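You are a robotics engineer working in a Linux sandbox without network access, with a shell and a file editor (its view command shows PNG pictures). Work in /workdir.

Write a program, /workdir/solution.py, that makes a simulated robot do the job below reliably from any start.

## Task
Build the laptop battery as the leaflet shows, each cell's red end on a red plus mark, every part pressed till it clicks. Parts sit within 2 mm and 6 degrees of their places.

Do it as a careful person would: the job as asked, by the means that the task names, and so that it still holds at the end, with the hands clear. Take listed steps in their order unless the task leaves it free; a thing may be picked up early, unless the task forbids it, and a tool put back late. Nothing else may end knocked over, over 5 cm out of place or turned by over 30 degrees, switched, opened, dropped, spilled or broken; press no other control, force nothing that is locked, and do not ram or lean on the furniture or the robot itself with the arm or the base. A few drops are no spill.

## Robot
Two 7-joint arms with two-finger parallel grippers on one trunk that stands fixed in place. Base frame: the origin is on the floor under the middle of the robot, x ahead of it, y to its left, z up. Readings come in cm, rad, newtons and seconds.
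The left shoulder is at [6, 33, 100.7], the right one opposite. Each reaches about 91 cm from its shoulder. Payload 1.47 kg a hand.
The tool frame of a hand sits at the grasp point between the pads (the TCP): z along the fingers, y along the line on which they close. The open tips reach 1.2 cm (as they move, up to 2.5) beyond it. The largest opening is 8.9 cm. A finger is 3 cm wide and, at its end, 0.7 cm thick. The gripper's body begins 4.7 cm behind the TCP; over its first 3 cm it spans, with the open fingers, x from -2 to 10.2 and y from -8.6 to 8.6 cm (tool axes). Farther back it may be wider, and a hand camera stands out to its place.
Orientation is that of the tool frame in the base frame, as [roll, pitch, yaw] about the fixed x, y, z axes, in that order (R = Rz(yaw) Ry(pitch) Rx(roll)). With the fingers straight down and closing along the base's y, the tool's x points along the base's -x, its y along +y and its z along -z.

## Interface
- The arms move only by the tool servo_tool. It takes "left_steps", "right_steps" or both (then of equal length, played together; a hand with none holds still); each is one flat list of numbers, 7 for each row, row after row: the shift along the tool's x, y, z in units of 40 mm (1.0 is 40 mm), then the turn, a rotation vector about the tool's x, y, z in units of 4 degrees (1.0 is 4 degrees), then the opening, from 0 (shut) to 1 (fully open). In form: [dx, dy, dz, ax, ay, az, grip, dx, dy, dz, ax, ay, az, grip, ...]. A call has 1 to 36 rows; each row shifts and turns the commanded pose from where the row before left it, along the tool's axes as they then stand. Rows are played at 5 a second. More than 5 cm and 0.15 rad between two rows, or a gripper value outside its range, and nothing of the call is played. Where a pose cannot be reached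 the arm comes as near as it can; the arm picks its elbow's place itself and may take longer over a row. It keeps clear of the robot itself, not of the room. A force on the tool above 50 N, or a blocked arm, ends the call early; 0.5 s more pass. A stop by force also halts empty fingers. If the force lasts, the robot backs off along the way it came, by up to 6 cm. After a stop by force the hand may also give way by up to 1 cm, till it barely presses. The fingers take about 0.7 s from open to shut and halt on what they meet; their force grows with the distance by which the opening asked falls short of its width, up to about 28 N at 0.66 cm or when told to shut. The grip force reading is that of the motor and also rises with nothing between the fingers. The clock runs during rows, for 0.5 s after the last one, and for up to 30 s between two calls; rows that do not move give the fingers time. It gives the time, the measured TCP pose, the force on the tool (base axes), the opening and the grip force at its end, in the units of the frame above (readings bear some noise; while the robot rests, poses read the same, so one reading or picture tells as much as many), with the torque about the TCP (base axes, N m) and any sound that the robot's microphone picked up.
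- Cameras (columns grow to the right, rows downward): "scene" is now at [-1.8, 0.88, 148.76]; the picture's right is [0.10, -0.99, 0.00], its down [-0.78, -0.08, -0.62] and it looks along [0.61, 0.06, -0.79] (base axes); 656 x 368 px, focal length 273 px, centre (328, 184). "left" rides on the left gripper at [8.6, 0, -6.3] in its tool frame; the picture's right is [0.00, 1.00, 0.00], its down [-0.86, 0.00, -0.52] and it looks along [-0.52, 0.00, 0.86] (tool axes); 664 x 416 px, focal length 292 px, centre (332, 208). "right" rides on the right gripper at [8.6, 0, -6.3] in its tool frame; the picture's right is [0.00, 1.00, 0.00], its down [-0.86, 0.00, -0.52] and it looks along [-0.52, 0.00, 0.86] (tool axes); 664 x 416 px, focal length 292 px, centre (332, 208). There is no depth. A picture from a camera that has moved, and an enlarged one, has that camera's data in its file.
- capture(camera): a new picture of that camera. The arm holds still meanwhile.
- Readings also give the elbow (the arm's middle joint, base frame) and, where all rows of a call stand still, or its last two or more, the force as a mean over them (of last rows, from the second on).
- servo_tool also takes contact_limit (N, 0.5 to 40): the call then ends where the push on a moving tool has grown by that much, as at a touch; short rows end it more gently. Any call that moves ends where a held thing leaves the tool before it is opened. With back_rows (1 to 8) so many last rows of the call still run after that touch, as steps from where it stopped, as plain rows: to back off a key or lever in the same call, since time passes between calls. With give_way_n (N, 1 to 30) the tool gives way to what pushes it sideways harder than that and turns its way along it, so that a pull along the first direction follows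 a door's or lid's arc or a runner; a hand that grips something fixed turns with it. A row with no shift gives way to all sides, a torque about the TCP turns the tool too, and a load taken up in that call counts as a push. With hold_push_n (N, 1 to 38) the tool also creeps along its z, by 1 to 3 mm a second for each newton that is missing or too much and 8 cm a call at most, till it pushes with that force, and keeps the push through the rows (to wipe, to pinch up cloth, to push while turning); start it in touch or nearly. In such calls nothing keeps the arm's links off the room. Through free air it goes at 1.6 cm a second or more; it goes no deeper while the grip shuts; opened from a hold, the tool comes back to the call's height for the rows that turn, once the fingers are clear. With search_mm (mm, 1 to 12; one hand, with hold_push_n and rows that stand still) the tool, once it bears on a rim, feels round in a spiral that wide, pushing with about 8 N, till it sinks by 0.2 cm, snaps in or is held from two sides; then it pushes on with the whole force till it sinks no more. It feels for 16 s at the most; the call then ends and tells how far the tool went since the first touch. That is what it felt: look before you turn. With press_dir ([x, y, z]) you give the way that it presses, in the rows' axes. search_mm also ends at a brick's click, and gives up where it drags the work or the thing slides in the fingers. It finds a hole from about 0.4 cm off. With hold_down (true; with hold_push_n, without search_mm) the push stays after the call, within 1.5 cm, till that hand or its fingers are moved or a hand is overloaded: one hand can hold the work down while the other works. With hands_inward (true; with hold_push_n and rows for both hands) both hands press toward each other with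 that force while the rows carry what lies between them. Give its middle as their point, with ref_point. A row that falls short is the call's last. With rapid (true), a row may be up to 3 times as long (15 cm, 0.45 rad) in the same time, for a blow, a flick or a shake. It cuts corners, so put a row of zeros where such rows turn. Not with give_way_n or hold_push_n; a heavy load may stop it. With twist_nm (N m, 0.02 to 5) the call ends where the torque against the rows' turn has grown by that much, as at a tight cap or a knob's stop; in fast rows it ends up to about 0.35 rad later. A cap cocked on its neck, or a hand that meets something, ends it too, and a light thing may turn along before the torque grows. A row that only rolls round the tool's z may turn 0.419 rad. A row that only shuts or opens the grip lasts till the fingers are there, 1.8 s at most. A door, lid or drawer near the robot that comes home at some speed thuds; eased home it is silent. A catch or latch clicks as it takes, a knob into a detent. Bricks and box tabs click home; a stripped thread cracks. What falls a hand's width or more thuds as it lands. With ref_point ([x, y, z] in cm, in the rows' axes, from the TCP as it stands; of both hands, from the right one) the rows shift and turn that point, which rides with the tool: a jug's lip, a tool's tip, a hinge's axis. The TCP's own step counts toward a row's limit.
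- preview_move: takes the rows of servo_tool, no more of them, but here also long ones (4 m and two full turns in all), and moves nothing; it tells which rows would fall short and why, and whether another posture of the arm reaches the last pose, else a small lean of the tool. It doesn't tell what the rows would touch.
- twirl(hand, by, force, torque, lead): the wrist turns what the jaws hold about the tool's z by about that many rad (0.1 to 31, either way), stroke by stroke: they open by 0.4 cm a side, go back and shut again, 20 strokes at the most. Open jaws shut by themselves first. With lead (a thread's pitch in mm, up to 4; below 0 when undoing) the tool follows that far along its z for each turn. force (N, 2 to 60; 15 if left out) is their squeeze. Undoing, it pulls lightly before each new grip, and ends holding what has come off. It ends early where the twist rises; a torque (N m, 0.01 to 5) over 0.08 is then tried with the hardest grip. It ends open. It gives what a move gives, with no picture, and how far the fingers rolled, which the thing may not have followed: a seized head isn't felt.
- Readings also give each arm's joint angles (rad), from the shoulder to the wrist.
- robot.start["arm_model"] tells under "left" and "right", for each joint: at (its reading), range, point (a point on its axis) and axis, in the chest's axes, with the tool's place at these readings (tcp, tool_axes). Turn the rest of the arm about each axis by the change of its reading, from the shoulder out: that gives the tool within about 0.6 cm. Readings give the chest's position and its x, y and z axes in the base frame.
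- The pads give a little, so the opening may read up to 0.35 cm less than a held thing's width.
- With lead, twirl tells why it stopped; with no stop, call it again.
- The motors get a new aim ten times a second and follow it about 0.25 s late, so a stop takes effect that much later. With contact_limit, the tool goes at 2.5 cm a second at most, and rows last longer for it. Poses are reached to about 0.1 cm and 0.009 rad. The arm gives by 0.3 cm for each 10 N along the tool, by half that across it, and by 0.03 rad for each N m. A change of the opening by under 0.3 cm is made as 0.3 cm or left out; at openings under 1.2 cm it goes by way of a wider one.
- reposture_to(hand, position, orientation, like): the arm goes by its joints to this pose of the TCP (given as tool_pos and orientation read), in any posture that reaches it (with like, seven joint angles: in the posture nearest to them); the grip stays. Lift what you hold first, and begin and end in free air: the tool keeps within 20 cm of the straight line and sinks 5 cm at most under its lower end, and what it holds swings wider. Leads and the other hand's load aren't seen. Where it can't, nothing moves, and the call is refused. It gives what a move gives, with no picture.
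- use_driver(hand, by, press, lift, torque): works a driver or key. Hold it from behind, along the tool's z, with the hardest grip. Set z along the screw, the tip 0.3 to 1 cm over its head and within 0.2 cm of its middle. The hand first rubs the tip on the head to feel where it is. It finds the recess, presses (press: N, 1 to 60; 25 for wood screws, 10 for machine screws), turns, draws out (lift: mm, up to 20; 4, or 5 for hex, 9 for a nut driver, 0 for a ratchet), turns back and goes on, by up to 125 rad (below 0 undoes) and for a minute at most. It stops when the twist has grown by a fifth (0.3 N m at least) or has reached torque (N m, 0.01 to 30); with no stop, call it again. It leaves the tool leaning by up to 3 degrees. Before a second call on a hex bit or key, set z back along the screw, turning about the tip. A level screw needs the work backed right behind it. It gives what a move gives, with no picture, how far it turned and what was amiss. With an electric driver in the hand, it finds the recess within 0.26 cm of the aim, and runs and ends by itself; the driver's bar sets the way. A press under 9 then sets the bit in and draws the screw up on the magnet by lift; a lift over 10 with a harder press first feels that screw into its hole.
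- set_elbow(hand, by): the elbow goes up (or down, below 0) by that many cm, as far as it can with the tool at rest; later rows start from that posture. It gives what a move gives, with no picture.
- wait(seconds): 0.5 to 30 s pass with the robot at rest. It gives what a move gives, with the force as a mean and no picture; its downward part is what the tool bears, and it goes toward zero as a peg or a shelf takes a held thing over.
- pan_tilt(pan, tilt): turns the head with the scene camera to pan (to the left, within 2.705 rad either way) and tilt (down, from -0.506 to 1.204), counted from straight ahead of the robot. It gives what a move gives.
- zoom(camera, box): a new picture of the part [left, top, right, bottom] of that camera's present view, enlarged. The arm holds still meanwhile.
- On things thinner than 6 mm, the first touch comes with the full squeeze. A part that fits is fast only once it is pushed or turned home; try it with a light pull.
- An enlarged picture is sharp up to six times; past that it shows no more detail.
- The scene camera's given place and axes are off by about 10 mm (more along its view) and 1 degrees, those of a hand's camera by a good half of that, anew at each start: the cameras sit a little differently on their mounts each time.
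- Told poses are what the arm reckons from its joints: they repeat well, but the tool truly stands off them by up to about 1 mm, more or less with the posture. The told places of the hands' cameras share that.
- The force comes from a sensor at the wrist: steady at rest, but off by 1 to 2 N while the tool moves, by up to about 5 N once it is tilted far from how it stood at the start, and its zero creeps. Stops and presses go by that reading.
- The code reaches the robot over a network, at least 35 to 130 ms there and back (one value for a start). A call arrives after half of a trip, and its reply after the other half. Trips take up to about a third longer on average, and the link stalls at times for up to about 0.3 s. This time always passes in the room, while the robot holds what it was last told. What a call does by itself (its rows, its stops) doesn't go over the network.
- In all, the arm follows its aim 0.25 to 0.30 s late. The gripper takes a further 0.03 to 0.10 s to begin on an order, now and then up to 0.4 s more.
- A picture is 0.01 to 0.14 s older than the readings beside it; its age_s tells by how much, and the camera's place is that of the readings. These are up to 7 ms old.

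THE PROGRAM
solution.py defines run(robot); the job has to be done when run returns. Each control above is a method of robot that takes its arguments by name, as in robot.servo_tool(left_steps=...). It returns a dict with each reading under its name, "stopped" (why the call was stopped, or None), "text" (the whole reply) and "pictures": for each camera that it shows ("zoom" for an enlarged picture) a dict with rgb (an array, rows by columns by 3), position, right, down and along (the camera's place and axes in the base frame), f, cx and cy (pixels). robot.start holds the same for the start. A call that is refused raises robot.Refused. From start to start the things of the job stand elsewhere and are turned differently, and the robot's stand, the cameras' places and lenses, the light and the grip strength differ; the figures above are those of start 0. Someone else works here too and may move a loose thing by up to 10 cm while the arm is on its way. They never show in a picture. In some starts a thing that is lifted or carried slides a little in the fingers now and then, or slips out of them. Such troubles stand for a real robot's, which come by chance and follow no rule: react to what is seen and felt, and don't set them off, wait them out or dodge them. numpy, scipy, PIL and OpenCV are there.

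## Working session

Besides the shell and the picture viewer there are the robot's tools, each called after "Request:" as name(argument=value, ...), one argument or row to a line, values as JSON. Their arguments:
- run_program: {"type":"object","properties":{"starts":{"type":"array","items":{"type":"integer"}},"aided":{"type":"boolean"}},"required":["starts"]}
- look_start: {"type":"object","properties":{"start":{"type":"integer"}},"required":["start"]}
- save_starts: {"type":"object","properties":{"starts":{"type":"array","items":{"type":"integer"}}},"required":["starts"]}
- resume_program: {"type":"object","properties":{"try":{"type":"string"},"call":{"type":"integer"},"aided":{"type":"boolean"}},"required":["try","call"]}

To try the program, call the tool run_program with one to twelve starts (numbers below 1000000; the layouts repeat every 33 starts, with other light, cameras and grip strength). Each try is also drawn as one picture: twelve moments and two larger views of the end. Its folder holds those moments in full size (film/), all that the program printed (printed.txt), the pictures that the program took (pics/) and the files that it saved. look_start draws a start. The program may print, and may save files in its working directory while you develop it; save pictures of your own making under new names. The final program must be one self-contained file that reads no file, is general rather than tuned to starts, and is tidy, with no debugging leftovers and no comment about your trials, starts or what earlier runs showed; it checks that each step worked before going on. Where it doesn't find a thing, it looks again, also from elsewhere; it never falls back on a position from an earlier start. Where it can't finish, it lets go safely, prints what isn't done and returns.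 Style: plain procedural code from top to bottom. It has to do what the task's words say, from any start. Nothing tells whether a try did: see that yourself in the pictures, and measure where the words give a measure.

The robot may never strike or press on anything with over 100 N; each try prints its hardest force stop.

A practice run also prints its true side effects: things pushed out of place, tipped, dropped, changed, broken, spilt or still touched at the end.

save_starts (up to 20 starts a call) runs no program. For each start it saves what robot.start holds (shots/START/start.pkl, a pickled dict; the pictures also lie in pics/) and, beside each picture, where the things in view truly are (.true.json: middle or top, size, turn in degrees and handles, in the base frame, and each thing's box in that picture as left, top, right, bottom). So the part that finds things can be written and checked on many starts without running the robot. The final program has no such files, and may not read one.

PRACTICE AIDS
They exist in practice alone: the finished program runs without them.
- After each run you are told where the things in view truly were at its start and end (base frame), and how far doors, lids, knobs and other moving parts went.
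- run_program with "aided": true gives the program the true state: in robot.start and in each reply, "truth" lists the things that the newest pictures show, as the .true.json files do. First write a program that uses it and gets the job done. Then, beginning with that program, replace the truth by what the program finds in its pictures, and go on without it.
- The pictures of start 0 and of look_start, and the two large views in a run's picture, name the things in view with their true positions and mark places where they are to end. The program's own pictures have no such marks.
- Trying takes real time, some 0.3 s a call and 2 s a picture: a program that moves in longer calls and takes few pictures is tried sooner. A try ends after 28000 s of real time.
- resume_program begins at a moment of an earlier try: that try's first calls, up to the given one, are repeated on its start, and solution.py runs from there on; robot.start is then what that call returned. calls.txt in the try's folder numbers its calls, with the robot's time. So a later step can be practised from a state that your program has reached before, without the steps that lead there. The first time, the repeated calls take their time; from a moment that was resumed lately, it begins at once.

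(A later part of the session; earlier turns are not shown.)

View /workdir/pics/m.png

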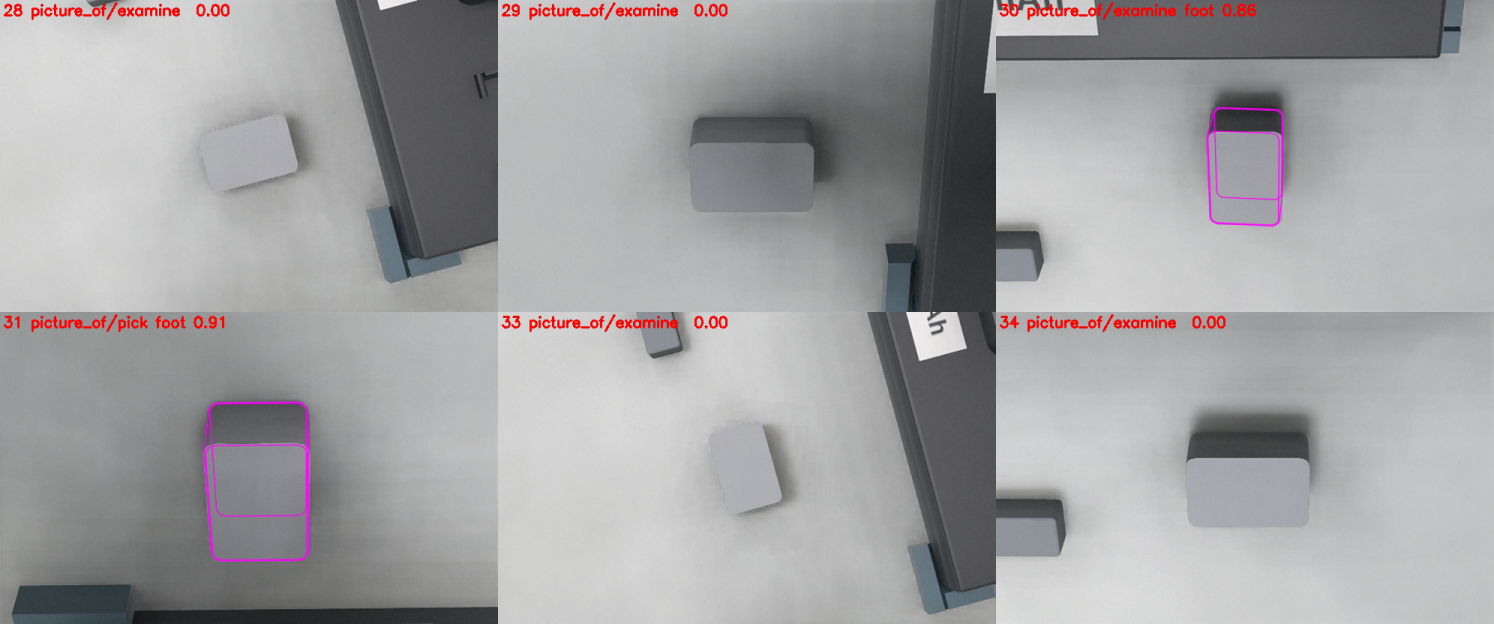

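```bash
cd /workdir; ls; wc -l src/*; cat mk.sh; cat src/a_head.py src/b_arm.py
```

```text
__pycache__
dev
mk.sh
pics
runs
shots
solution.py
src
start0
  120 src/a_head.py
  119 src/b_arm.py
   86 src/c_cam.py
   53 src/collect.py
   94 src/d_travel.py
  144 src/e_cal.py
  141 src/f_see.py
  130 src/g_map.py
  113 src/h_look.py
  155 src/i_plan.py
  290 src/j_act.py
  101 src/z_dev.py
   36 src/z_exp.py
 1582 total
#!/bin/sh
# mk.sh [dev [RESUME [STOP [SPARE]]]]
cd /workdir/src
cat a_head.py b_arm.py c_cam.py d_travel.py e_cal.py f_see.py g_map.py h_look.py i_plan.py j_act.py > ../solution.py
if [ -n "$1" ]; then cat z_dev.py >> ../solution.py; echo "RESUME, STOP, SPARE = ${2:-None}, ${3:-99}, ${4:-5}" >> ../solution.py; fi
python3 -m py_compile ../solution.py && wc -l ../solution.py
"""Builds the laptop battery in the leaflet's order: control board, contact block,
far row of cells, near row of cells, lid, two feet.

Lengths are in cm and poses are 4x4 matrices.  A part's x runs along its length to its
marked end (plug, fins, red cap, triangle) and its z is up.  The tray's frame lies on the
work board under the tray's middle, with x toward the contact block.
"""
import itertools

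import cv2
import numpy as np
from scipy.ndimage import correlate1d, gaussian_filter1d, minimum_filter1d
from scipy.optimize import least_squares
from scipy.spatial.transform import Rotation

HANDS = ("left", "right")
FULL_OPENING = 8.88
CAMERA_PITCH = 31.2
ROUGH_BENCH_HEIGHT = 75.0

# The kit, as half sizes.
HALF = {"board": (6.45, 0.8, 0.4), "block": (1.4, 0.8, 0.8), "cell": (3.25, 0.9, 0.9),
        "lid": (11.3, 3.4, 0.65), "foot": (1.2, 0.8, 0.55),
        "tray": (11.3, 3.4, 0.6), "riser": (5.0, 0.45, 0.35)}
RIDGE_HALF, RIDGE_MIDDLE = (5.5, 1.0, 0.45), (0, 0, 1.1)
TRAY_FLOOR = 0.3
PLUS_MARKS = np.array([(x + 2.37, y + 0.07, TRAY_FLOOR) for y in (2.1, -2.1) for x in (-6.9, 0.0, 6.9)])

# The middles of the seated parts in the tray's frame, in the leaflet's order.
SEATS = {"board": [(-1.4, 0.0, 0.7)], "block": [(10.5, 0.0, 1.1)],
         "cell": [(x, y, 1.25) for y in (2.1, -2.1) for x in (-6.9, 0.0, 6.9)],
         "lid": [(0.0, 0.0, 1.85)], "foot": [(-8.6, 0.0, 3.05), (8.6, 0.0, 3.05)]}

# Where the fingers may be on a part that goes into its seat: lowest corner, least and most x.
SEAT_GRIP = {"board": (-0.25, 1.4, 1.4), "block": (0.35, -0.5, 0.5), "cell": (-0.32, -1.0, 1.0),
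             "lid": (0.8, -4.0, 4.0), "foot": (-0.1, -0.5, 0.5)}
# How high over its seat a part rests before it is pressed.
PROUD = {"board": 0.12, "block": 0.12, "cell": 0.57, "lid": 0.12, "foot": 0.12}
HOVER, APPROACH, RELAY_COST = 3.0, 5.0, 3.0
HARDEST_PRESS = 36.0

# The work board and what is fixed on it, in the tray's frame: x from, x to, y from, y to, top.
WORK_BOARD = (-35.0, 35.0, -18.5, 14.5, 0.0)
RISER, RISER_MIDDLE = (-7.0, 3.0, -9.95, -9.05, 0.7), (-2.0, -9.5, 0.35)
STUDS = [(x - 0.3, x + 0.3, y - 0.2, y + 0.2, 0.4)
         for x in (-22.9, -18.1, 18.1, 22.9) for y in (-7.0, -5.1, -1.5, 0.4, 4.0, 5.9)]
TRAY_WALLS = [(-11.3, 11.3, 3.1, 3.4, 1.2), (-11.3, 11.3, -3.4, -3.1, 1.2), (-11.3, -11.0, -3.4, 3.4, 1.2)]
TRAY_HOLDERS = [(x - 1.2, x + 1.2, y - 1.0, y + 1.0, 1.0) for x in (-10.8, 10.8) for y in (-3.1, 3.1)]
TRAY_POSTS = [(x - 0.3, x + 0.3, y - 0.15, y + 0.15, 1.2) for x in (-9.3, -4.55, -2.4, 2.4, 4.55, 9.3) for y in (-1, 1)]
TRAY_PLATES = [(x - 0.2, x + 0.2, y - 0.6, y + 0.6, 1.6) for x in (-10.4, -3.45, 3.45, 10.4) for y in (-2.1, 2.1)]
FITTINGS = [WORK_BOARD, RISER, *STUDS, (-11.3, 11.3, -3.4, 3.4, TRAY_FLOOR),
            *TRAY_WALLS, *TRAY_HOLDERS, *TRAY_POSTS, *TRAY_PLATES]
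TABLE_LEVEL = -0.8
LEAFLET_SLOPE, LEAFLET_HEIGHT = 1.8, 25.0
BENCH, MAP_CELL = (-48.0, 48.0, -22.0, 38.0), 0.1

now = {}        # the newest readings
clicks = []     # the clicks heard from the part in work
arms = {}       # kinematic model of each arm
aim = {}        # commanded tool pose of each hand
jaws = {}       # commanded opening of each hand
mount = {}      # told camera pose in each tool frame
lens = {}       # true camera pose in each told camera frame
white = {}      # colour of the work board in each camera
tray = {}       # tray pose as each hand reckons it
world = {}      # work board frame, leaflet, loose parts and seated parts


# ---------------------------------------------------------------- poses

def pose(position=(0, 0, 0), turn=None):
    result = np.eye(4)
    result[:3, 3] = position
    if turn is not None:
        result[:3, :3] = turn
    return result


def turned(axes, degrees):
    """A pure turn about the named axes, each taken as the turns before it left them."""
    return pose(turn=Rotation.from_euler(axes.upper(), degrees, degrees=True).as_matrix())


def nudge(six):
    return pose(six[:3], Rotation.from_rotvec(six[3:]).as_matrix())


def inverse(frame):
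    return np.linalg.inv(frame)


def apply(frame, points):
    return np.asarray(points, float) @ frame[:3, :3].T + frame[:3, 3]


def raised(frame, by):
    return pose((0, 0, by)) @ frame


def heading(vector):
    return np.degrees(np.arctan2(vector[1], vector[0]))


def angle(a, b):
    return np.degrees(np.arccos(np.clip(np.dot(a, b), -1, 1)))


def tool_turn(yaw, pitch=0.0, roll=0.0):
    """Fingers down with the camera's side toward yaw; a positive pitch lifts that side."""
    return turned("zxy", [yaw, 180 + roll, pitch])


def grid(*axes):
    return np.array(list(itertools.product(*axes)), float)


def corners(half):
    return grid((-1, 1), (-1, 1), (-1, 1)) * half


# ---------------------------------------------------------------- arm kinematics

def load_arms(start):
    chest = pose(start["chest position"], np.array(start["chest axes"]).T)
    for hand in HANDS:
        model = start["arm_model"][hand]
        axes = np.array(model["axis"]) @ chest[:3, :3].T
        arms[hand] = {"at": np.array(model["at"]), "range": np.array(model["range"]),
                      "point": apply(chest, model["point"]),
                      "axis": axes / np.linalg.norm(axes, axis=1, keepdims=True),
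                      "tool": chest @ pose(model["tcp"], np.array(model["tool_axes"]).T)}


def forward(hand, joints):
    """The tool's pose and the Jacobian (turns weighted as 30 cm a radian)."""
    arm = arms[hand]
    turns = Rotation.from_rotvec(arm["axis"] * (joints - arm["at"])[:, None]).as_matrix()
    chain, points, axes = np.eye(4), [], []
    for turn, point, axis in zip(turns, arm["point"], arm["axis"]):
        points.append(apply(chain, point))
        axes.append(chain[:3, :3] @ axis)
        chain = chain @ pose(point - turn @ point, turn)
    tool, axes = chain @ arm["tool"], np.array(axes)
    return tool, np.vstack([np.cross(axes, tool[:3, 3] - points).T, 30 * axes.T])


def posture(hand, goal):
    """Joint angles with the elbow up and room to every limit, or None."""
    arm = arms[hand]
    wrist = apply(goal, (0, 0, -24.7)) - arm["point"][0]
    if not 22 < np.linalg.norm(wrist) < 73:
        return None
    swing = np.arctan2(wrist[1], wrist[0]) * np.sign(arm["axis"][0][2])
    moving = [0, 1, 3, 4, 5, 6]
    for upper_arm_roll in (0.0, -0.4, 0.4):
        joints = np.array([swing, 0.5, upper_arm_roll, 1.6, 0.0, 1.1, 0.0])
        tool, jacobian = forward(hand, joints)
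        joints[6] = np.arctan2(np.cross(tool[:3, 0], goal[:3, 0]) @ jacobian[3:, 6] / 30,
                               tool[:3, 0] @ goal[:3, 0])
        for _ in range(25):
            tool, jacobian = forward(hand, joints)
            twist = Rotation.from_matrix(goal[:3, :3] @ tool[:3, :3].T).as_rotvec()
            error = np.r_[goal[:3, 3] - tool[:3, 3], 30 * twist]
            if np.linalg.norm(error) < 0.02:
                break
            jacobian = jacobian[:, moving]
            step = np.linalg.solve(jacobian.T @ jacobian + 0.5 * np.eye(6), jacobian.T @ error)
            joints[moving] += step * min(1.0, 0.4 / np.abs(step).max())
        else:
            return None
        joints[6] = (joints[6] + np.pi) % (2 * np.pi) - np.pi
        if joints[3] < 0.68:
            return None
        low, high = arm["range"].T
        if np.all((joints > low + 0.15) & (joints < high - 0.15)) and joints[5] > 0.2:
            return joints
    return None


# ---------------------------------------------------------------- moving

def take_readings(reply):
    now.update(reply)
    heard = str(reply.get("heard"))
    if "snap" in heard or "click" in heard:
        clicks.append(reply["clock"])
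    if "pop" in heard:
        clicks.clear()
    return reply


def read_tool(hand):
    turn = Rotation.from_euler("xyz", now[hand + "_orientation"]).as_matrix()
    return pose(now[hand + "_tool_pos"], turn)


def servo(robot, hand, goal, step=1.5, **options):
    """Moves in a straight line from the commanded pose; tells whether it got there."""
    start = aim[hand]
    shift = goal[:3, 3] - start[:3, 3]
    twist = Rotation.from_matrix(start[:3, :3].T @ goal[:3, :3]).as_rotvec()
    count = int(np.clip(np.ceil(max(np.linalg.norm(shift) / step, np.linalg.norm(twist) / 0.07)), 1, 36))
    rows = []
    for row in range(count):
        axes = (start @ nudge(np.r_[0, 0, 0, twist * row / count]))[:3, :3]
        rows += [*(axes.T @ shift / count / 4), *(np.degrees(twist) / count / 4), jaws[hand] / FULL_OPENING]
    reply = take_readings(robot.servo_tool(**{hand + "_steps": [float(v) for v in rows]}, **options))
    if not reply["stopped"]:
        aim[hand] = goal
        return True
    reached = read_tool(hand)
    part = np.clip((reached[:3, 3] - start[:3, 3]) @ shift / max(shift @ shift, 1e-9), 0, 1)
    aim[hand] = pose(part * shift) @ start @ nudge(np.r_[0, 0, 0, twist * part])
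    if np.linalg.norm(aim[hand][:3, 3] - reached[:3, 3]) > 0.3:
        aim[hand] = reached
    return False


def feel(robot, hand, goal, newtons=3.5):
    """Moves slowly toward the goal; tells whether it touched something on the way."""
    return not servo(robot, hand, goal, step=0.15, contact_limit=newtons)


def set_jaws(robot, hand, opening):
    jaws[hand] = opening
    servo(robot, hand, aim[hand])


def reposture(robot, hand, goal, joints):
    angles = Rotation.from_matrix(goal[:3, :3]).as_euler("xyz")
    try:
        reply = take_readings(robot.reposture_to(hand=hand, position=goal[:3, 3].tolist(),
                                                 orientation=angles.tolist(), like=joints.tolist()))
    except robot.Refused:
        return False
    aim[hand] = read_tool(hand) if reply["stopped"] else goal
    return not reply["stopped"]
```

```bash
cd /workdir; cat src/i_plan.py
```

```text
# ---------------------------------------------------------------- choosing a grasp

def within_reach(hand, *goals):
    return all(posture(hand, goal) is not None for goal in goals)


def seating_poses(kind, seat, held, leeway=0.0):
    """The tool poses that put the held part into the seat with the fingers clear of the tray."""
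    in_part = inverse(held)
    width = 2 * np.abs(in_part[:3, 1]) @ (RIDGE_HALF if kind == "lid" else HALF[kind])
    tips = apply(in_part, grid((-1.6, 1.6), (0,), (tip_reach(width),)))
    lowest, least, most = SEAT_GRIP[kind]
    crosswise = abs(in_part[1, 1]) > 0.9 or kind in ("block", "foot") and abs(in_part[0, 1]) > 0.9
    if (not crosswise or in_part[2, 2] > -0.87 or tips[:, 2].min() < lowest - 0.05 - leeway
            or not least - 0.1 - leeway < tips[:, 0].mean() < most + 0.1 + leeway):
        return []
    return [seat @ turned("z", yaw) @ in_part for yaw in ((0, 180) if kind == "foot" else (0,))]


def resting_pitches(kind, held, width):
    """The tool pitches at which the held part can be set down, with their costs, best first.
    A part that does not end upright will have to be rolled over again."""
    options = []
    for pitch in range(-20, 60, 5):
        tool = tool_turn(0, pitch)
        up = (tool @ held)[2, :3]
        if kind == "cell":
            up = np.array([up[0], 0.0, np.hypot(up[1], up[2])])
        residual = np.degrees(np.arccos(min(np.abs(up).max(), 1.0)))
        rolls = 0 if up[2] > 0.7 else 2 if up[2] < -0.7 else 1
        drop = bottom(kind, tool @ held) - apply(tool, grid((-1.6, 1.6), (0,), (tip_reach(width),)))[:, 2].min()
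        if residual < (30 if kind in ("block", "foot") else 12) and drop < 0.15:
            options.append((5 * rolls + 0.08 * residual + 0.01 * abs(pitch) + 5 * max(drop + 0.1, 0), pitch))
    return sorted(options)


def bottom(kind, frame):
    """The height of the part's lowest point."""
    if kind == "cell":
        return frame[2, 3] - abs(frame[2, 0]) * HALF[kind][0] - np.hypot(*frame[2, 1:3]) * HALF[kind][1]
    return frame[2, 3] - np.abs(frame[2, :3]) @ HALF[kind]


def grip_frames(kind, frame):
    """The pairs of faces that the fingers can take: a frame with y across them and z
    upward, the half sizes in that frame, and whether they are a cell's round sides."""
    middle, half = {"lid": (RIDGE_MIDDLE, RIDGE_HALF), "board": ((0, 0, 0), (3.0, 0.8, 0.4))}.get(kind, ((0, 0, 0), HALF[kind]))
    axes = np.vstack([np.eye(3), -np.eye(3)])
    for across in axes[[1, 4]] if kind in ("lid", "board") else axes:
        up = max((axis for axis in axes if axis @ across == 0), key=lambda axis: frame[2, :3] @ axis)
        if abs(frame[2, :3] @ across) < 0.62:
            turn = np.stack([np.cross(across, up), across, up], axis=1)
            yield frame @ pose(middle, turn), np.abs(turn.T) @ half, kind == "cell" and across[0] == 0


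def grasp_options(part):
    """Every grasp that takes enough of the part and clears its surroundings, cheapest first:
    (cost, tool pose, opening, width, the part's pose in the tool's frame once gripped)."""
    kind = part["kind"]
    heights = height_map(without=part)
    tight, roomy = widened(heights, 0.1), widened(heights, 0.4)
    lowest = SEAT_GRIP[kind][0] - (RIDGE_MIDDLE[2] if kind == "lid" else 0)
    shifts = {"lid": (0, 1.8, 3.7), "board": (0, 0.7, 1.4, 2.1), "cell": (0, 0.9, 1.8)}.get(kind, (0, 0.5, 1.0))
    pitches = (0, 7, 14, 21, 28) + (45, 55) * (kind in ("block", "foot"))
    options = []
    for frame, half, round_sides in grip_frames(kind, part["pose"]):
        width = 2 * half[1]
        rolls = (0, 7, 14, 20) if round_sides else (0, 3, 6) if kind == "lid" else (0, 6)
        roll_cost = 0.04 if round_sides else 0.5 if kind == "lid" else 0.2
        face = (grid(np.linspace(-half[0], half[0], 27), (0,), np.linspace(-0.24, 0, 5)) if round_sides else
                grid(np.linspace(-half[0], half[0], 27), (half[1],), np.linspace(-half[2], half[2], 9)))
        face_area = 2 * half[0] * (0.53 if round_sides else 2 * half[2])
        choices = grid(np.unique(np.outer(pitches, (1, -1))), np.unique(np.outer(rolls, (1, -1))),
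                       np.unique(np.outer(shifts, (1, -1))), lowest + np.array([-0.75, -0.45, -0.2, 0, 0.15, 0.35]))
        pitch, roll, shift, low = choices.T
        turns = Rotation.from_euler("XY", np.c_[180 + roll, pitch], degrees=True).as_matrix()
        for gap, gap_cost in ((0.6, 0.0), (0.3, 0.4)):
            opening = width + 2 * gap
            fingers = np.einsum("nij,pj->npi", turns, finger_points(opening, width))
            depth = (low - fingers[..., 2].min(axis=1)) / turns[:, 2, 2]
            origins = np.outer(shift, (1, 0, 0)) + depth[:, None] * turns[:, :, 2]
            areas = []
            for side in (1, -1):
                on_pad = np.einsum("nji,npj->npi", turns, face * (1, side, 1) - origins[:, None])
                covered = ramp(np.abs(on_pad[..., 0]), 1.65, 1.45) * ramp(on_pad[..., 2] - tip_reach(width), -0.05, -0.15)
                areas.append(covered.mean(axis=1) * face_area)
            area = np.min(areas, axis=0)
            fingers = apply(frame, fingers + origins[:, None])
            body = apply(frame, np.einsum("nij,pj->npi", turns, body_points(opening)) + origins[:, None])
            allowed = (area > 0.5) & (headroom(tight, fingers).min(axis=1) > 0.08) & (headroom(roomy, body).min(axis=1) > 0)
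            cost = (gap_cost + 0.025 * np.abs(pitch) + roll_cost * np.abs(roll) + 0.2 * np.abs(shift)
                    + 3 * np.maximum(1.1 - area, 0) + 0.3 * np.abs(low - lowest) + 0.3 * (width > 2.2)
                    + 1.5 * ramp(headroom(roomy, fingers).min(axis=1), 0.14, 0.0))
            for k in np.flatnonzero(allowed):
                square = pose((shift[k], 0, 0)) @ tool_turn(0, pitch[k]) @ pose((0, 0, depth[k]))
                options.append((cost[k], frame @ pose(origins[k], turns[k]), opening, width,
                                inverse(frame @ square) @ part["pose"]))
    return sorted(options, key=lambda option: option[0])


def backed_off(tool, by):
    """The tool moved as nearly upward as it can with the part staying between the fingers."""
    way = np.array([0.0, 0.0, 1.0]) - tool[2, 1] * tool[:3, 1]
    return pose(by * way / np.linalg.norm(way)) @ tool


def plan_grasp(part, seat):
    """The cheapest grasp and hand, preferring those from which the part can go straight
    into its seat: (hand, tool pose, opening, width, held pose), or None."""
    kind, best, least = part["kind"], None, np.inf
    for cost, tool, opening, width, held in grasp_options(part):
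        if cost >= least:
            break
        cost += 2 * sum(np.linalg.norm((tool - missed) * (3, 3, 3, 1)) < 0.9 for missed in world["missed"])
        for hand in HANDS:
            own = cost + 0.2 * (hand != world["hand"])
            if own >= least or np.linalg.norm(apply(tool, (0, 0, -24.7)) - arms[hand]["point"][0]) > 73:
                continue
            goals = seating_poses(kind, tray[hand] @ pose(seat), held)
            direct = any(within_reach(hand, goal, raised(goal, HOVER)) for goal in goals)
            if not direct and own + RELAY_COST < least:
                own += RELAY_COST + min([option[0] for option in resting_pitches(kind, held, width)] + [np.inf])
            elif not direct:
                continue
            if own < least and within_reach(hand, tool, backed_off(tool, APPROACH)):
                best, least = (hand, tool, opening, width, held), own
    return best


def resting_places(hand, kind, held, width):
    """Tool poses that lay the held part on a free stretch of the work board, best first."""
    heights = height_map()
    flat = np.abs(heights) < 0.01
    room = -cv2.distanceTransform(flat.astype(np.uint8), cv2.DIST_L2, 5) * MAP_CELL
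    heights = widened(heights, 0.4)
    hand_points = np.vstack([finger_points(width + 1.2, width)[::3] + (0, 0, -0.3), body_points(width + 1.2)])
    spots = apply(world["bench"], grid(np.arange(-30, 31, 1.5), np.arange(-16, 13, 1.0), (0,)))
    remote = np.array([max(span(either, spot) for either in HANDS) for spot in spots])
    options = []
    for cost, pitch in resting_pitches(kind, held, width)[:3]:
        for yaw in range(0, 360, 30):
            turn = tool_turn(yaw, pitch)
            tool = pose(-(turn @ held)[:3, 3] * (1, 1, 0) - (0, 0, bottom(kind, turn @ held))) @ turn
            outline_points = apply(tool, cargo_points(kind, held)) * (1, 1, 0)
            free = headroom(room, spots[:, None] + outline_points).min(axis=1)
            fits = headroom(heights, spots[:, None] + apply(tool, hand_points)).min(axis=1) > 0
            costs = cost + 0.15 * np.maximum(remote - 62, 0) + np.maximum(2.6 - free, 0) + 0.1 * abs(np.sin(np.radians(2 * yaw)))
            costs += 0.01 * np.linalg.norm(spots - world["bench"][:3, 3], axis=1)
            order = [k for k in np.argsort(costs) if fits[k] and free[k] > 0.5]
            options += [(costs[k], pose(spots[k]) @ tool) for k in order[:40:4]]
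    for _, tool in sorted(options, key=lambda option: option[0]):
        if within_reach(hand, tool, raised(tool, HOVER + 0.5)):
            yield tool
```

```bash
cd /workdir; cat src/j_act.py
```

```text
# ---------------------------------------------------------------- handling a part

def slack_in(frame, slack):
    """The slack, given along and about the axes that the frame is stated in, in the frame's own axes."""
    return (np.reshape(slack, (2, 3)) @ frame[:3, :3] ** 2).ravel()


def holding(hand, width):
    return abs(now[hand + "_opening"] - width) < 0.45


def ease_off(robot, hand):
    sunk = read_tool(hand)[2, 3] - aim[hand][2, 3]
    if sunk > 0.12:
        servo(robot, hand, raised(aim[hand], sunk))


def let_go(robot, hand, opening, rise):
    set_jaws(robot, hand, min(opening, FULL_OPENING))
    servo(robot, hand, backed_off(aim[hand], rise), step=0.8)


def pick(robot, hand, part, tool, opening, width, level):
    """Takes the part and lifts its underside to the level; tells whether it is in the hand."""
    kind = part["kind"]
    take_over(robot, hand)
    set_jaws(robot, hand, opening)
    if not travel(robot, hand, backed_off(tool, APPROACH)):
        world["missed"].append(tool)
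        return False
    view = picture_of(robot, hand, kind, part["pose"], 1.5)
    frame, share = fit_part(kind, part["pose"], [view], slack_in(part["pose"], (1, 1, 0.03, 0.7, 0.7, 15)))
    if share < 0.45 or np.linalg.norm(frame[:3, 3] - part["pose"][:3, 3]) > 0.6:
        return False
    tool = frame @ inverse(part["pose"]) @ tool
    servo(robot, hand, backed_off(tool, APPROACH - 1))
    servo(robot, hand, tool, step=0.3, contact_limit=5)
    if np.linalg.norm(read_tool(hand)[:3, 3] - tool[:3, 3]) < 0.3:
        set_jaws(robot, hand, 0.0)
    if jaws[hand] > 0 or not holding(hand, width):
        world["missed"].append(tool)
        let_go(robot, hand, opening, APPROACH)
        return False
    world["loose"] = [other for other in world["loose"] if other is not part]
    clicks.clear()
    servo(robot, hand, raised(aim[hand], max(level - bottom(kind, frame), 2.0)), step=0.6)
    return True


def fit_held(kind, view, held, width):
    """The held part's pose in the view, and how well it fits.  One view tells little about
    distance, so a slide in the fingers is believed only on clear evidence."""
    firm = slack_in(held, (0.08, 0.15, 0.12, 0.7, 1.5, 0.7))
    loose = slack_in(held, (0.4, 0.15, 0.25, 5.0 if kind == "lid" else 0.7, 3.0, 1.5))
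    pad = pose((0, 0, tip_reach(width) - 0.3))
    fits = [(0.0, *fit_part(kind, view["tool"] @ held, [view], firm))]
    for x, z, pitch in grid((-0.6, 0, 0.6), (0, 0.4), (-12, 0, 12)):
        slid = pad @ pose((x, 0, z)) @ turned("y", pitch) @ inverse(pad) @ held
        fits.append((0.08 + 0.007 * abs(pitch), *fit_part(kind, view["tool"] @ slid, [view], loose)))
    return max(fits, key=lambda fit: fit[2] - fit[0])[1:]


def measure_held(robot, hand, kind, held, width):
    """The part's pose relative to the commanded tool as a picture shows it, or None if it is gone."""
    if not holding(hand, width):
        return None
    view = picture_of(robot, hand, kind, aim[hand] @ held, 1.2)
    frame, share = fit_held(kind, view, held, width)
    commanded = pose(aim[hand][:3, 3], view["tool"][:3, :3])
    return inverse(commanded) @ frame if share > 0.35 and holding(hand, width) else None


def set_down(robot, hand, kind, held, width):
    """Lays the held part on a free spot, or where the hand is if no such spot can be reached."""
    cargo = cargo_points(kind, held)
    for tool in itertools.islice(resting_places(hand, kind, held, width), 12):
        if travel(robot, hand, raised(tool, HOVER + 0.5), cargo):
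            break
    if holding(hand, width):
        height = bottom(kind, aim[hand] @ held) - world["bench"][2, 3]
        servo(robot, hand, raised(aim[hand], -height - 1.2), step=0.2, contact_limit=3.5)
        world["laid"].append(read_tool(hand) @ held)
        world["loose"].append({"kind": kind, "pose": world["laid"][-1]})
    let_go(robot, hand, width + 1.2, APPROACH)


def force_on(hand):
    return np.array(now[hand + "_contact_force"])


def press(robot, hand, at_rest, newtons, lowest):
    """Pushes down from a touch, yielding sideways, until a click, that force or that height."""
    for _ in range(30):
        push = force_on(hand) - at_rest
        if clicks or push[2] > newtons or read_tool(hand)[2, 3] < lowest:
            return
        servo(robot, hand, pose((*np.clip(0.012 * push[:2], -0.06, 0.06), -0.12)) @ aim[hand])


def over_seat(hand, goal):
    return read_tool(hand)[2, 3] - goal[2, 3]


def press_home(robot, kind, seat):
    """Presses on the part with shut fingers, unless it lies too high to be in its seat.
    Tells whether it was pressed."""
    top = RIDGE_MIDDLE[2] + RIDGE_HALF[2] if kind == "lid" else HALF[kind][2]
    for lean, hand in itertools.product((0, 12, -12), hands_in_turn()):
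        tips = tray[hand] @ pose(seat) @ pose((0, 0, top + 0.7 * abs(np.sin(np.radians(lean)))))
        goals = [tips @ tool_turn(yaw, roll=lean) @ pose((0, 0, -tip_reach(0))) for yaw in (0, 180)]
        for goal in sorted(goals, key=lambda goal: -goal[:3, 0] @ aim[hand][:3, 0]):
            if not within_reach(hand, goal):
                continue
            take_over(robot, hand)
            set_jaws(robot, hand, 0.0)
            if go_over(robot, hand, raised(goal, 2.5)):
                at_rest = force_on(hand)
                low = feel(robot, hand, raised(goal, -0.5)) and over_seat(hand, goal) < PROUD[kind] + 0.28
                if low:
                    press(robot, hand, at_rest, HARDEST_PRESS, goal[2, 3] - 1.0)
                servo(robot, hand, raised(goal, HOVER), step=0.8)
                return low
    return False


def go_over(robot, hand, goal, cargo=np.zeros((0, 3))):
    """Makes a small correction in a straight line and a long move by the joints."""
    if np.linalg.norm(goal[:3, 3] - aim[hand][:3, 3]) < 2.5 and np.linalg.norm(goal[:3, :3] - aim[hand][:3, :3]) < 0.4:
        return servo(robot, hand, goal)
    return travel(robot, hand, goal, cargo)


def lower_into(robot, hand, kind, goal, width):
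    """Lowers the held part into its seat and lets go; tells whether it went in.
    Where it comes to rest on a rim, it is eased down, or else tried a little to each side."""
    at_rest = force_on(hand)
    sideways = [(0, 1, 0)] if kind in ("board", "block") else [(0, 1, 0), (1, 0, 0)]
    for offset in [(0, 0, 0), *(by * np.array(axis) for by in (0.12, -0.12, 0.24, -0.24) for axis in sideways)]:
        spot = pose(tray[hand][:3, :3] @ offset) @ goal
        servo(robot, hand, raised(spot, PROUD[kind] + 1.5))
        touched = feel(robot, hand, raised(spot, -0.5))
        if not touched or not holding(hand, width) or over_seat(hand, goal) > 1.6:
            break
        if over_seat(hand, goal) > PROUD[kind] + 0.25:
            press(robot, hand, at_rest, 9, goal[2, 3] + PROUD[kind] + 0.1)
        if over_seat(hand, goal) < PROUD[kind] + 0.3:
            ease_off(robot, hand)
            if kind == "block":
                # Opened between the contact plates, the fingers would wedge there and lift the tray.
                servo(robot, hand, raised(aim[hand], 0.35))
            let_go(robot, hand, width + 0.6, HOVER)
            return True
        servo(robot, hand, raised(spot, over_seat(hand, goal) + 0.4))
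    servo(robot, hand, raised(goal, HOVER))
    return False


def insert(robot, hand, kind, seat, held, width):
    """Brings the held part into its seat.  Gives "in", "lost", or "set down" where it has
    to be taken again."""
    target = tray[hand] @ pose(seat)
    measured = False
    for _ in range(7):
        goals = [goal for goal in seating_poses(kind, target, held, 0.3) if within_reach(hand, goal)]
        goals.sort(key=lambda goal: -goal[:3, 0] @ aim[hand][:3, 0])
        goal = next((goal for goal in goals if go_over(robot, hand, raised(goal, HOVER), cargo_points(kind, held))), None)
        if goal is None or not holding(hand, width):
            break
        if measured and lower_into(robot, hand, kind, goal, width):
            return "in"
        if not measured:
            seen = measure_held(robot, hand, kind, held, width)
            if seen is None:
                break
            held = seen
        measured = not measured
    if not holding(hand, width):
        return "lost"
    set_down(robot, hand, kind, held, width)
    return "set down"


# ---------------------------------------------------------------- the steps of the leaflet

def lies_in(kind, frame, target, proud):
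    """Whether the part lies level in its seat, no higher over it than proud."""
    local = inverse(target) @ frame
    turn = angle(local[:3, 0], (1, 0, 0))
    turn = min(turn, 180 - turn) if kind == "foot" else turn
    upright = kind == "cell" or angle(local[:3, 2], (0, 0, 1)) < 8
    return np.linalg.norm(local[:2, 3]) < 0.35 and abs(local[2, 3]) < proud + 0.35 and turn < 6 and upright


def sits_in_seat(robot, kind, seat):
    """Looks from two or more sides whether the part sits in its seat."""
    for hand in hands_in_turn():
        target = tray[hand] @ pose(seat)
        along, views = heading(target[:3, 0]), []
        take_over(robot, hand)
        set_jaws(robot, hand, FULL_OPENING)
        for sides, pitch in (((90, -90), CAMERA_PITCH), ((-90, 90), 5), ((0, 180), 5), ((180, 0), 5)):
            if look_from(robot, hand, target[:3, 3], 22, along + np.array(sides), pitch):
                views.append(picture_of(robot, hand, kind, target, 2.5))
            if len(views) > 1:
                frame, share = fit_part(kind, target, views, (1, 1, 1, 0.1 if kind == "cell" else 3, 3, 10), 0.4)
                if share > 0.4 and lies_in(kind, frame, target, 0.1):
                    return True
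    return False


def choose_part(kind, seat, spurned):
    """The loose part of this kind to take next, and the hand to look at it with."""
    place = apply(world["bench"], seat)

    def effort(choice):
        part, hand = choice
        middle = part["pose"][:3, 3]
        local = apply(inverse(world["bench"]), middle)
        on_tray = np.all(np.abs(local[:2]) < np.array(HALF["tray"][:2]) + 0.5)
        off_board = local[2] < 0.3
        far = max(span(hand, middle), span(hand, place)) > 71
        tries = sum(np.linalg.norm(middle - spot) < 2 for spot in spurned)
        return span(hand, middle) + 0.1 * span(hand, place) + 10 * far + 30 * (off_board + tries) - 50 * on_tray

    return min(((part, hand) for part in world["loose"] if part["kind"] == kind for hand in HANDS),
               key=effort, default=(None, None))


def install(robot, kind, seat):
    """Puts one part of this kind into the seat; tells whether it clicked home there."""
    spurned, surveys, pressed = [], 0, False
    clicks.clear()
    for _ in range(18):
        part, hand = choose_part(kind, seat, spurned)
        found = part and examine(robot, hand, part)
        if not found:
            spurned += [part["pose"][:3, 3]] if part else []
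            survey(robot, wide=surveys % 2 == 1)
            surveys += 1
            continue
        placed = lies_in(kind, found["pose"], tray[hand] @ pose(seat), PROUD[kind])
        if placed and (clicks or not pressed):
            world["loose"] = [other for other in world["loose"] if other is not found]
            outcome = "in"
        else:
            if placed and kind == "foot":
                # A foot that lies in its seat and does not click lies on its back.
                found["pose"] = found["pose"] @ turned("x", 180)
            plan = plan_grasp(found, seat)
            if plan is None:
                spurned.append(found["pose"][:3, 3])
                continue
            hand, tool, opening, width, held = plan
            if not pick(robot, hand, found, tool, opening, width, bottom(kind, world["bench"] @ pose(seat)) + HOVER):
                continue
            outcome, pressed = insert(robot, hand, kind, seat, held, width), False
        if outcome == "in":
            world["seated"].append({"kind": kind, "pose": world["bench"] @ pose(seat)})
            pressed = bool(clicks) or press_home(robot, kind, seat)
            if clicks and sits_in_seat(robot, kind, seat):
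                return True
            world["loose"].append(world["seated"].pop())
        elif outcome == "lost":
            survey(robot)
    return False


def stand_clear(robot):
    """Lays down whatever a hand still holds and draws both arms back."""
    for hand in HANDS:
        try:
            if jaws[hand] == 0 and now[hand + "_opening"] > 0.5:
                servo(robot, hand, raised(aim[hand], -20), step=0.5, contact_limit=3.5)
                let_go(robot, hand, now[hand + "_opening"] + 0.6, APPROACH)
            park(robot, hand)
        except (RuntimeError, robot.Refused) as trouble:
            print("Stopped:", trouble)


def run(robot):
    steps = [(kind, seat) for kind in SEATS for seat in SEATS[kind]]
    try:
        prepare(robot)
        survey(robot)
        while steps and install(robot, *steps[0]):
            steps.pop(0)
    except (RuntimeError, robot.Refused) as trouble:
        print("Stopped:", trouble)
    stand_clear(robot)
    print("Not done: " + ", ".join(kind for kind, _ in steps) if steps else "The battery is built.")
```

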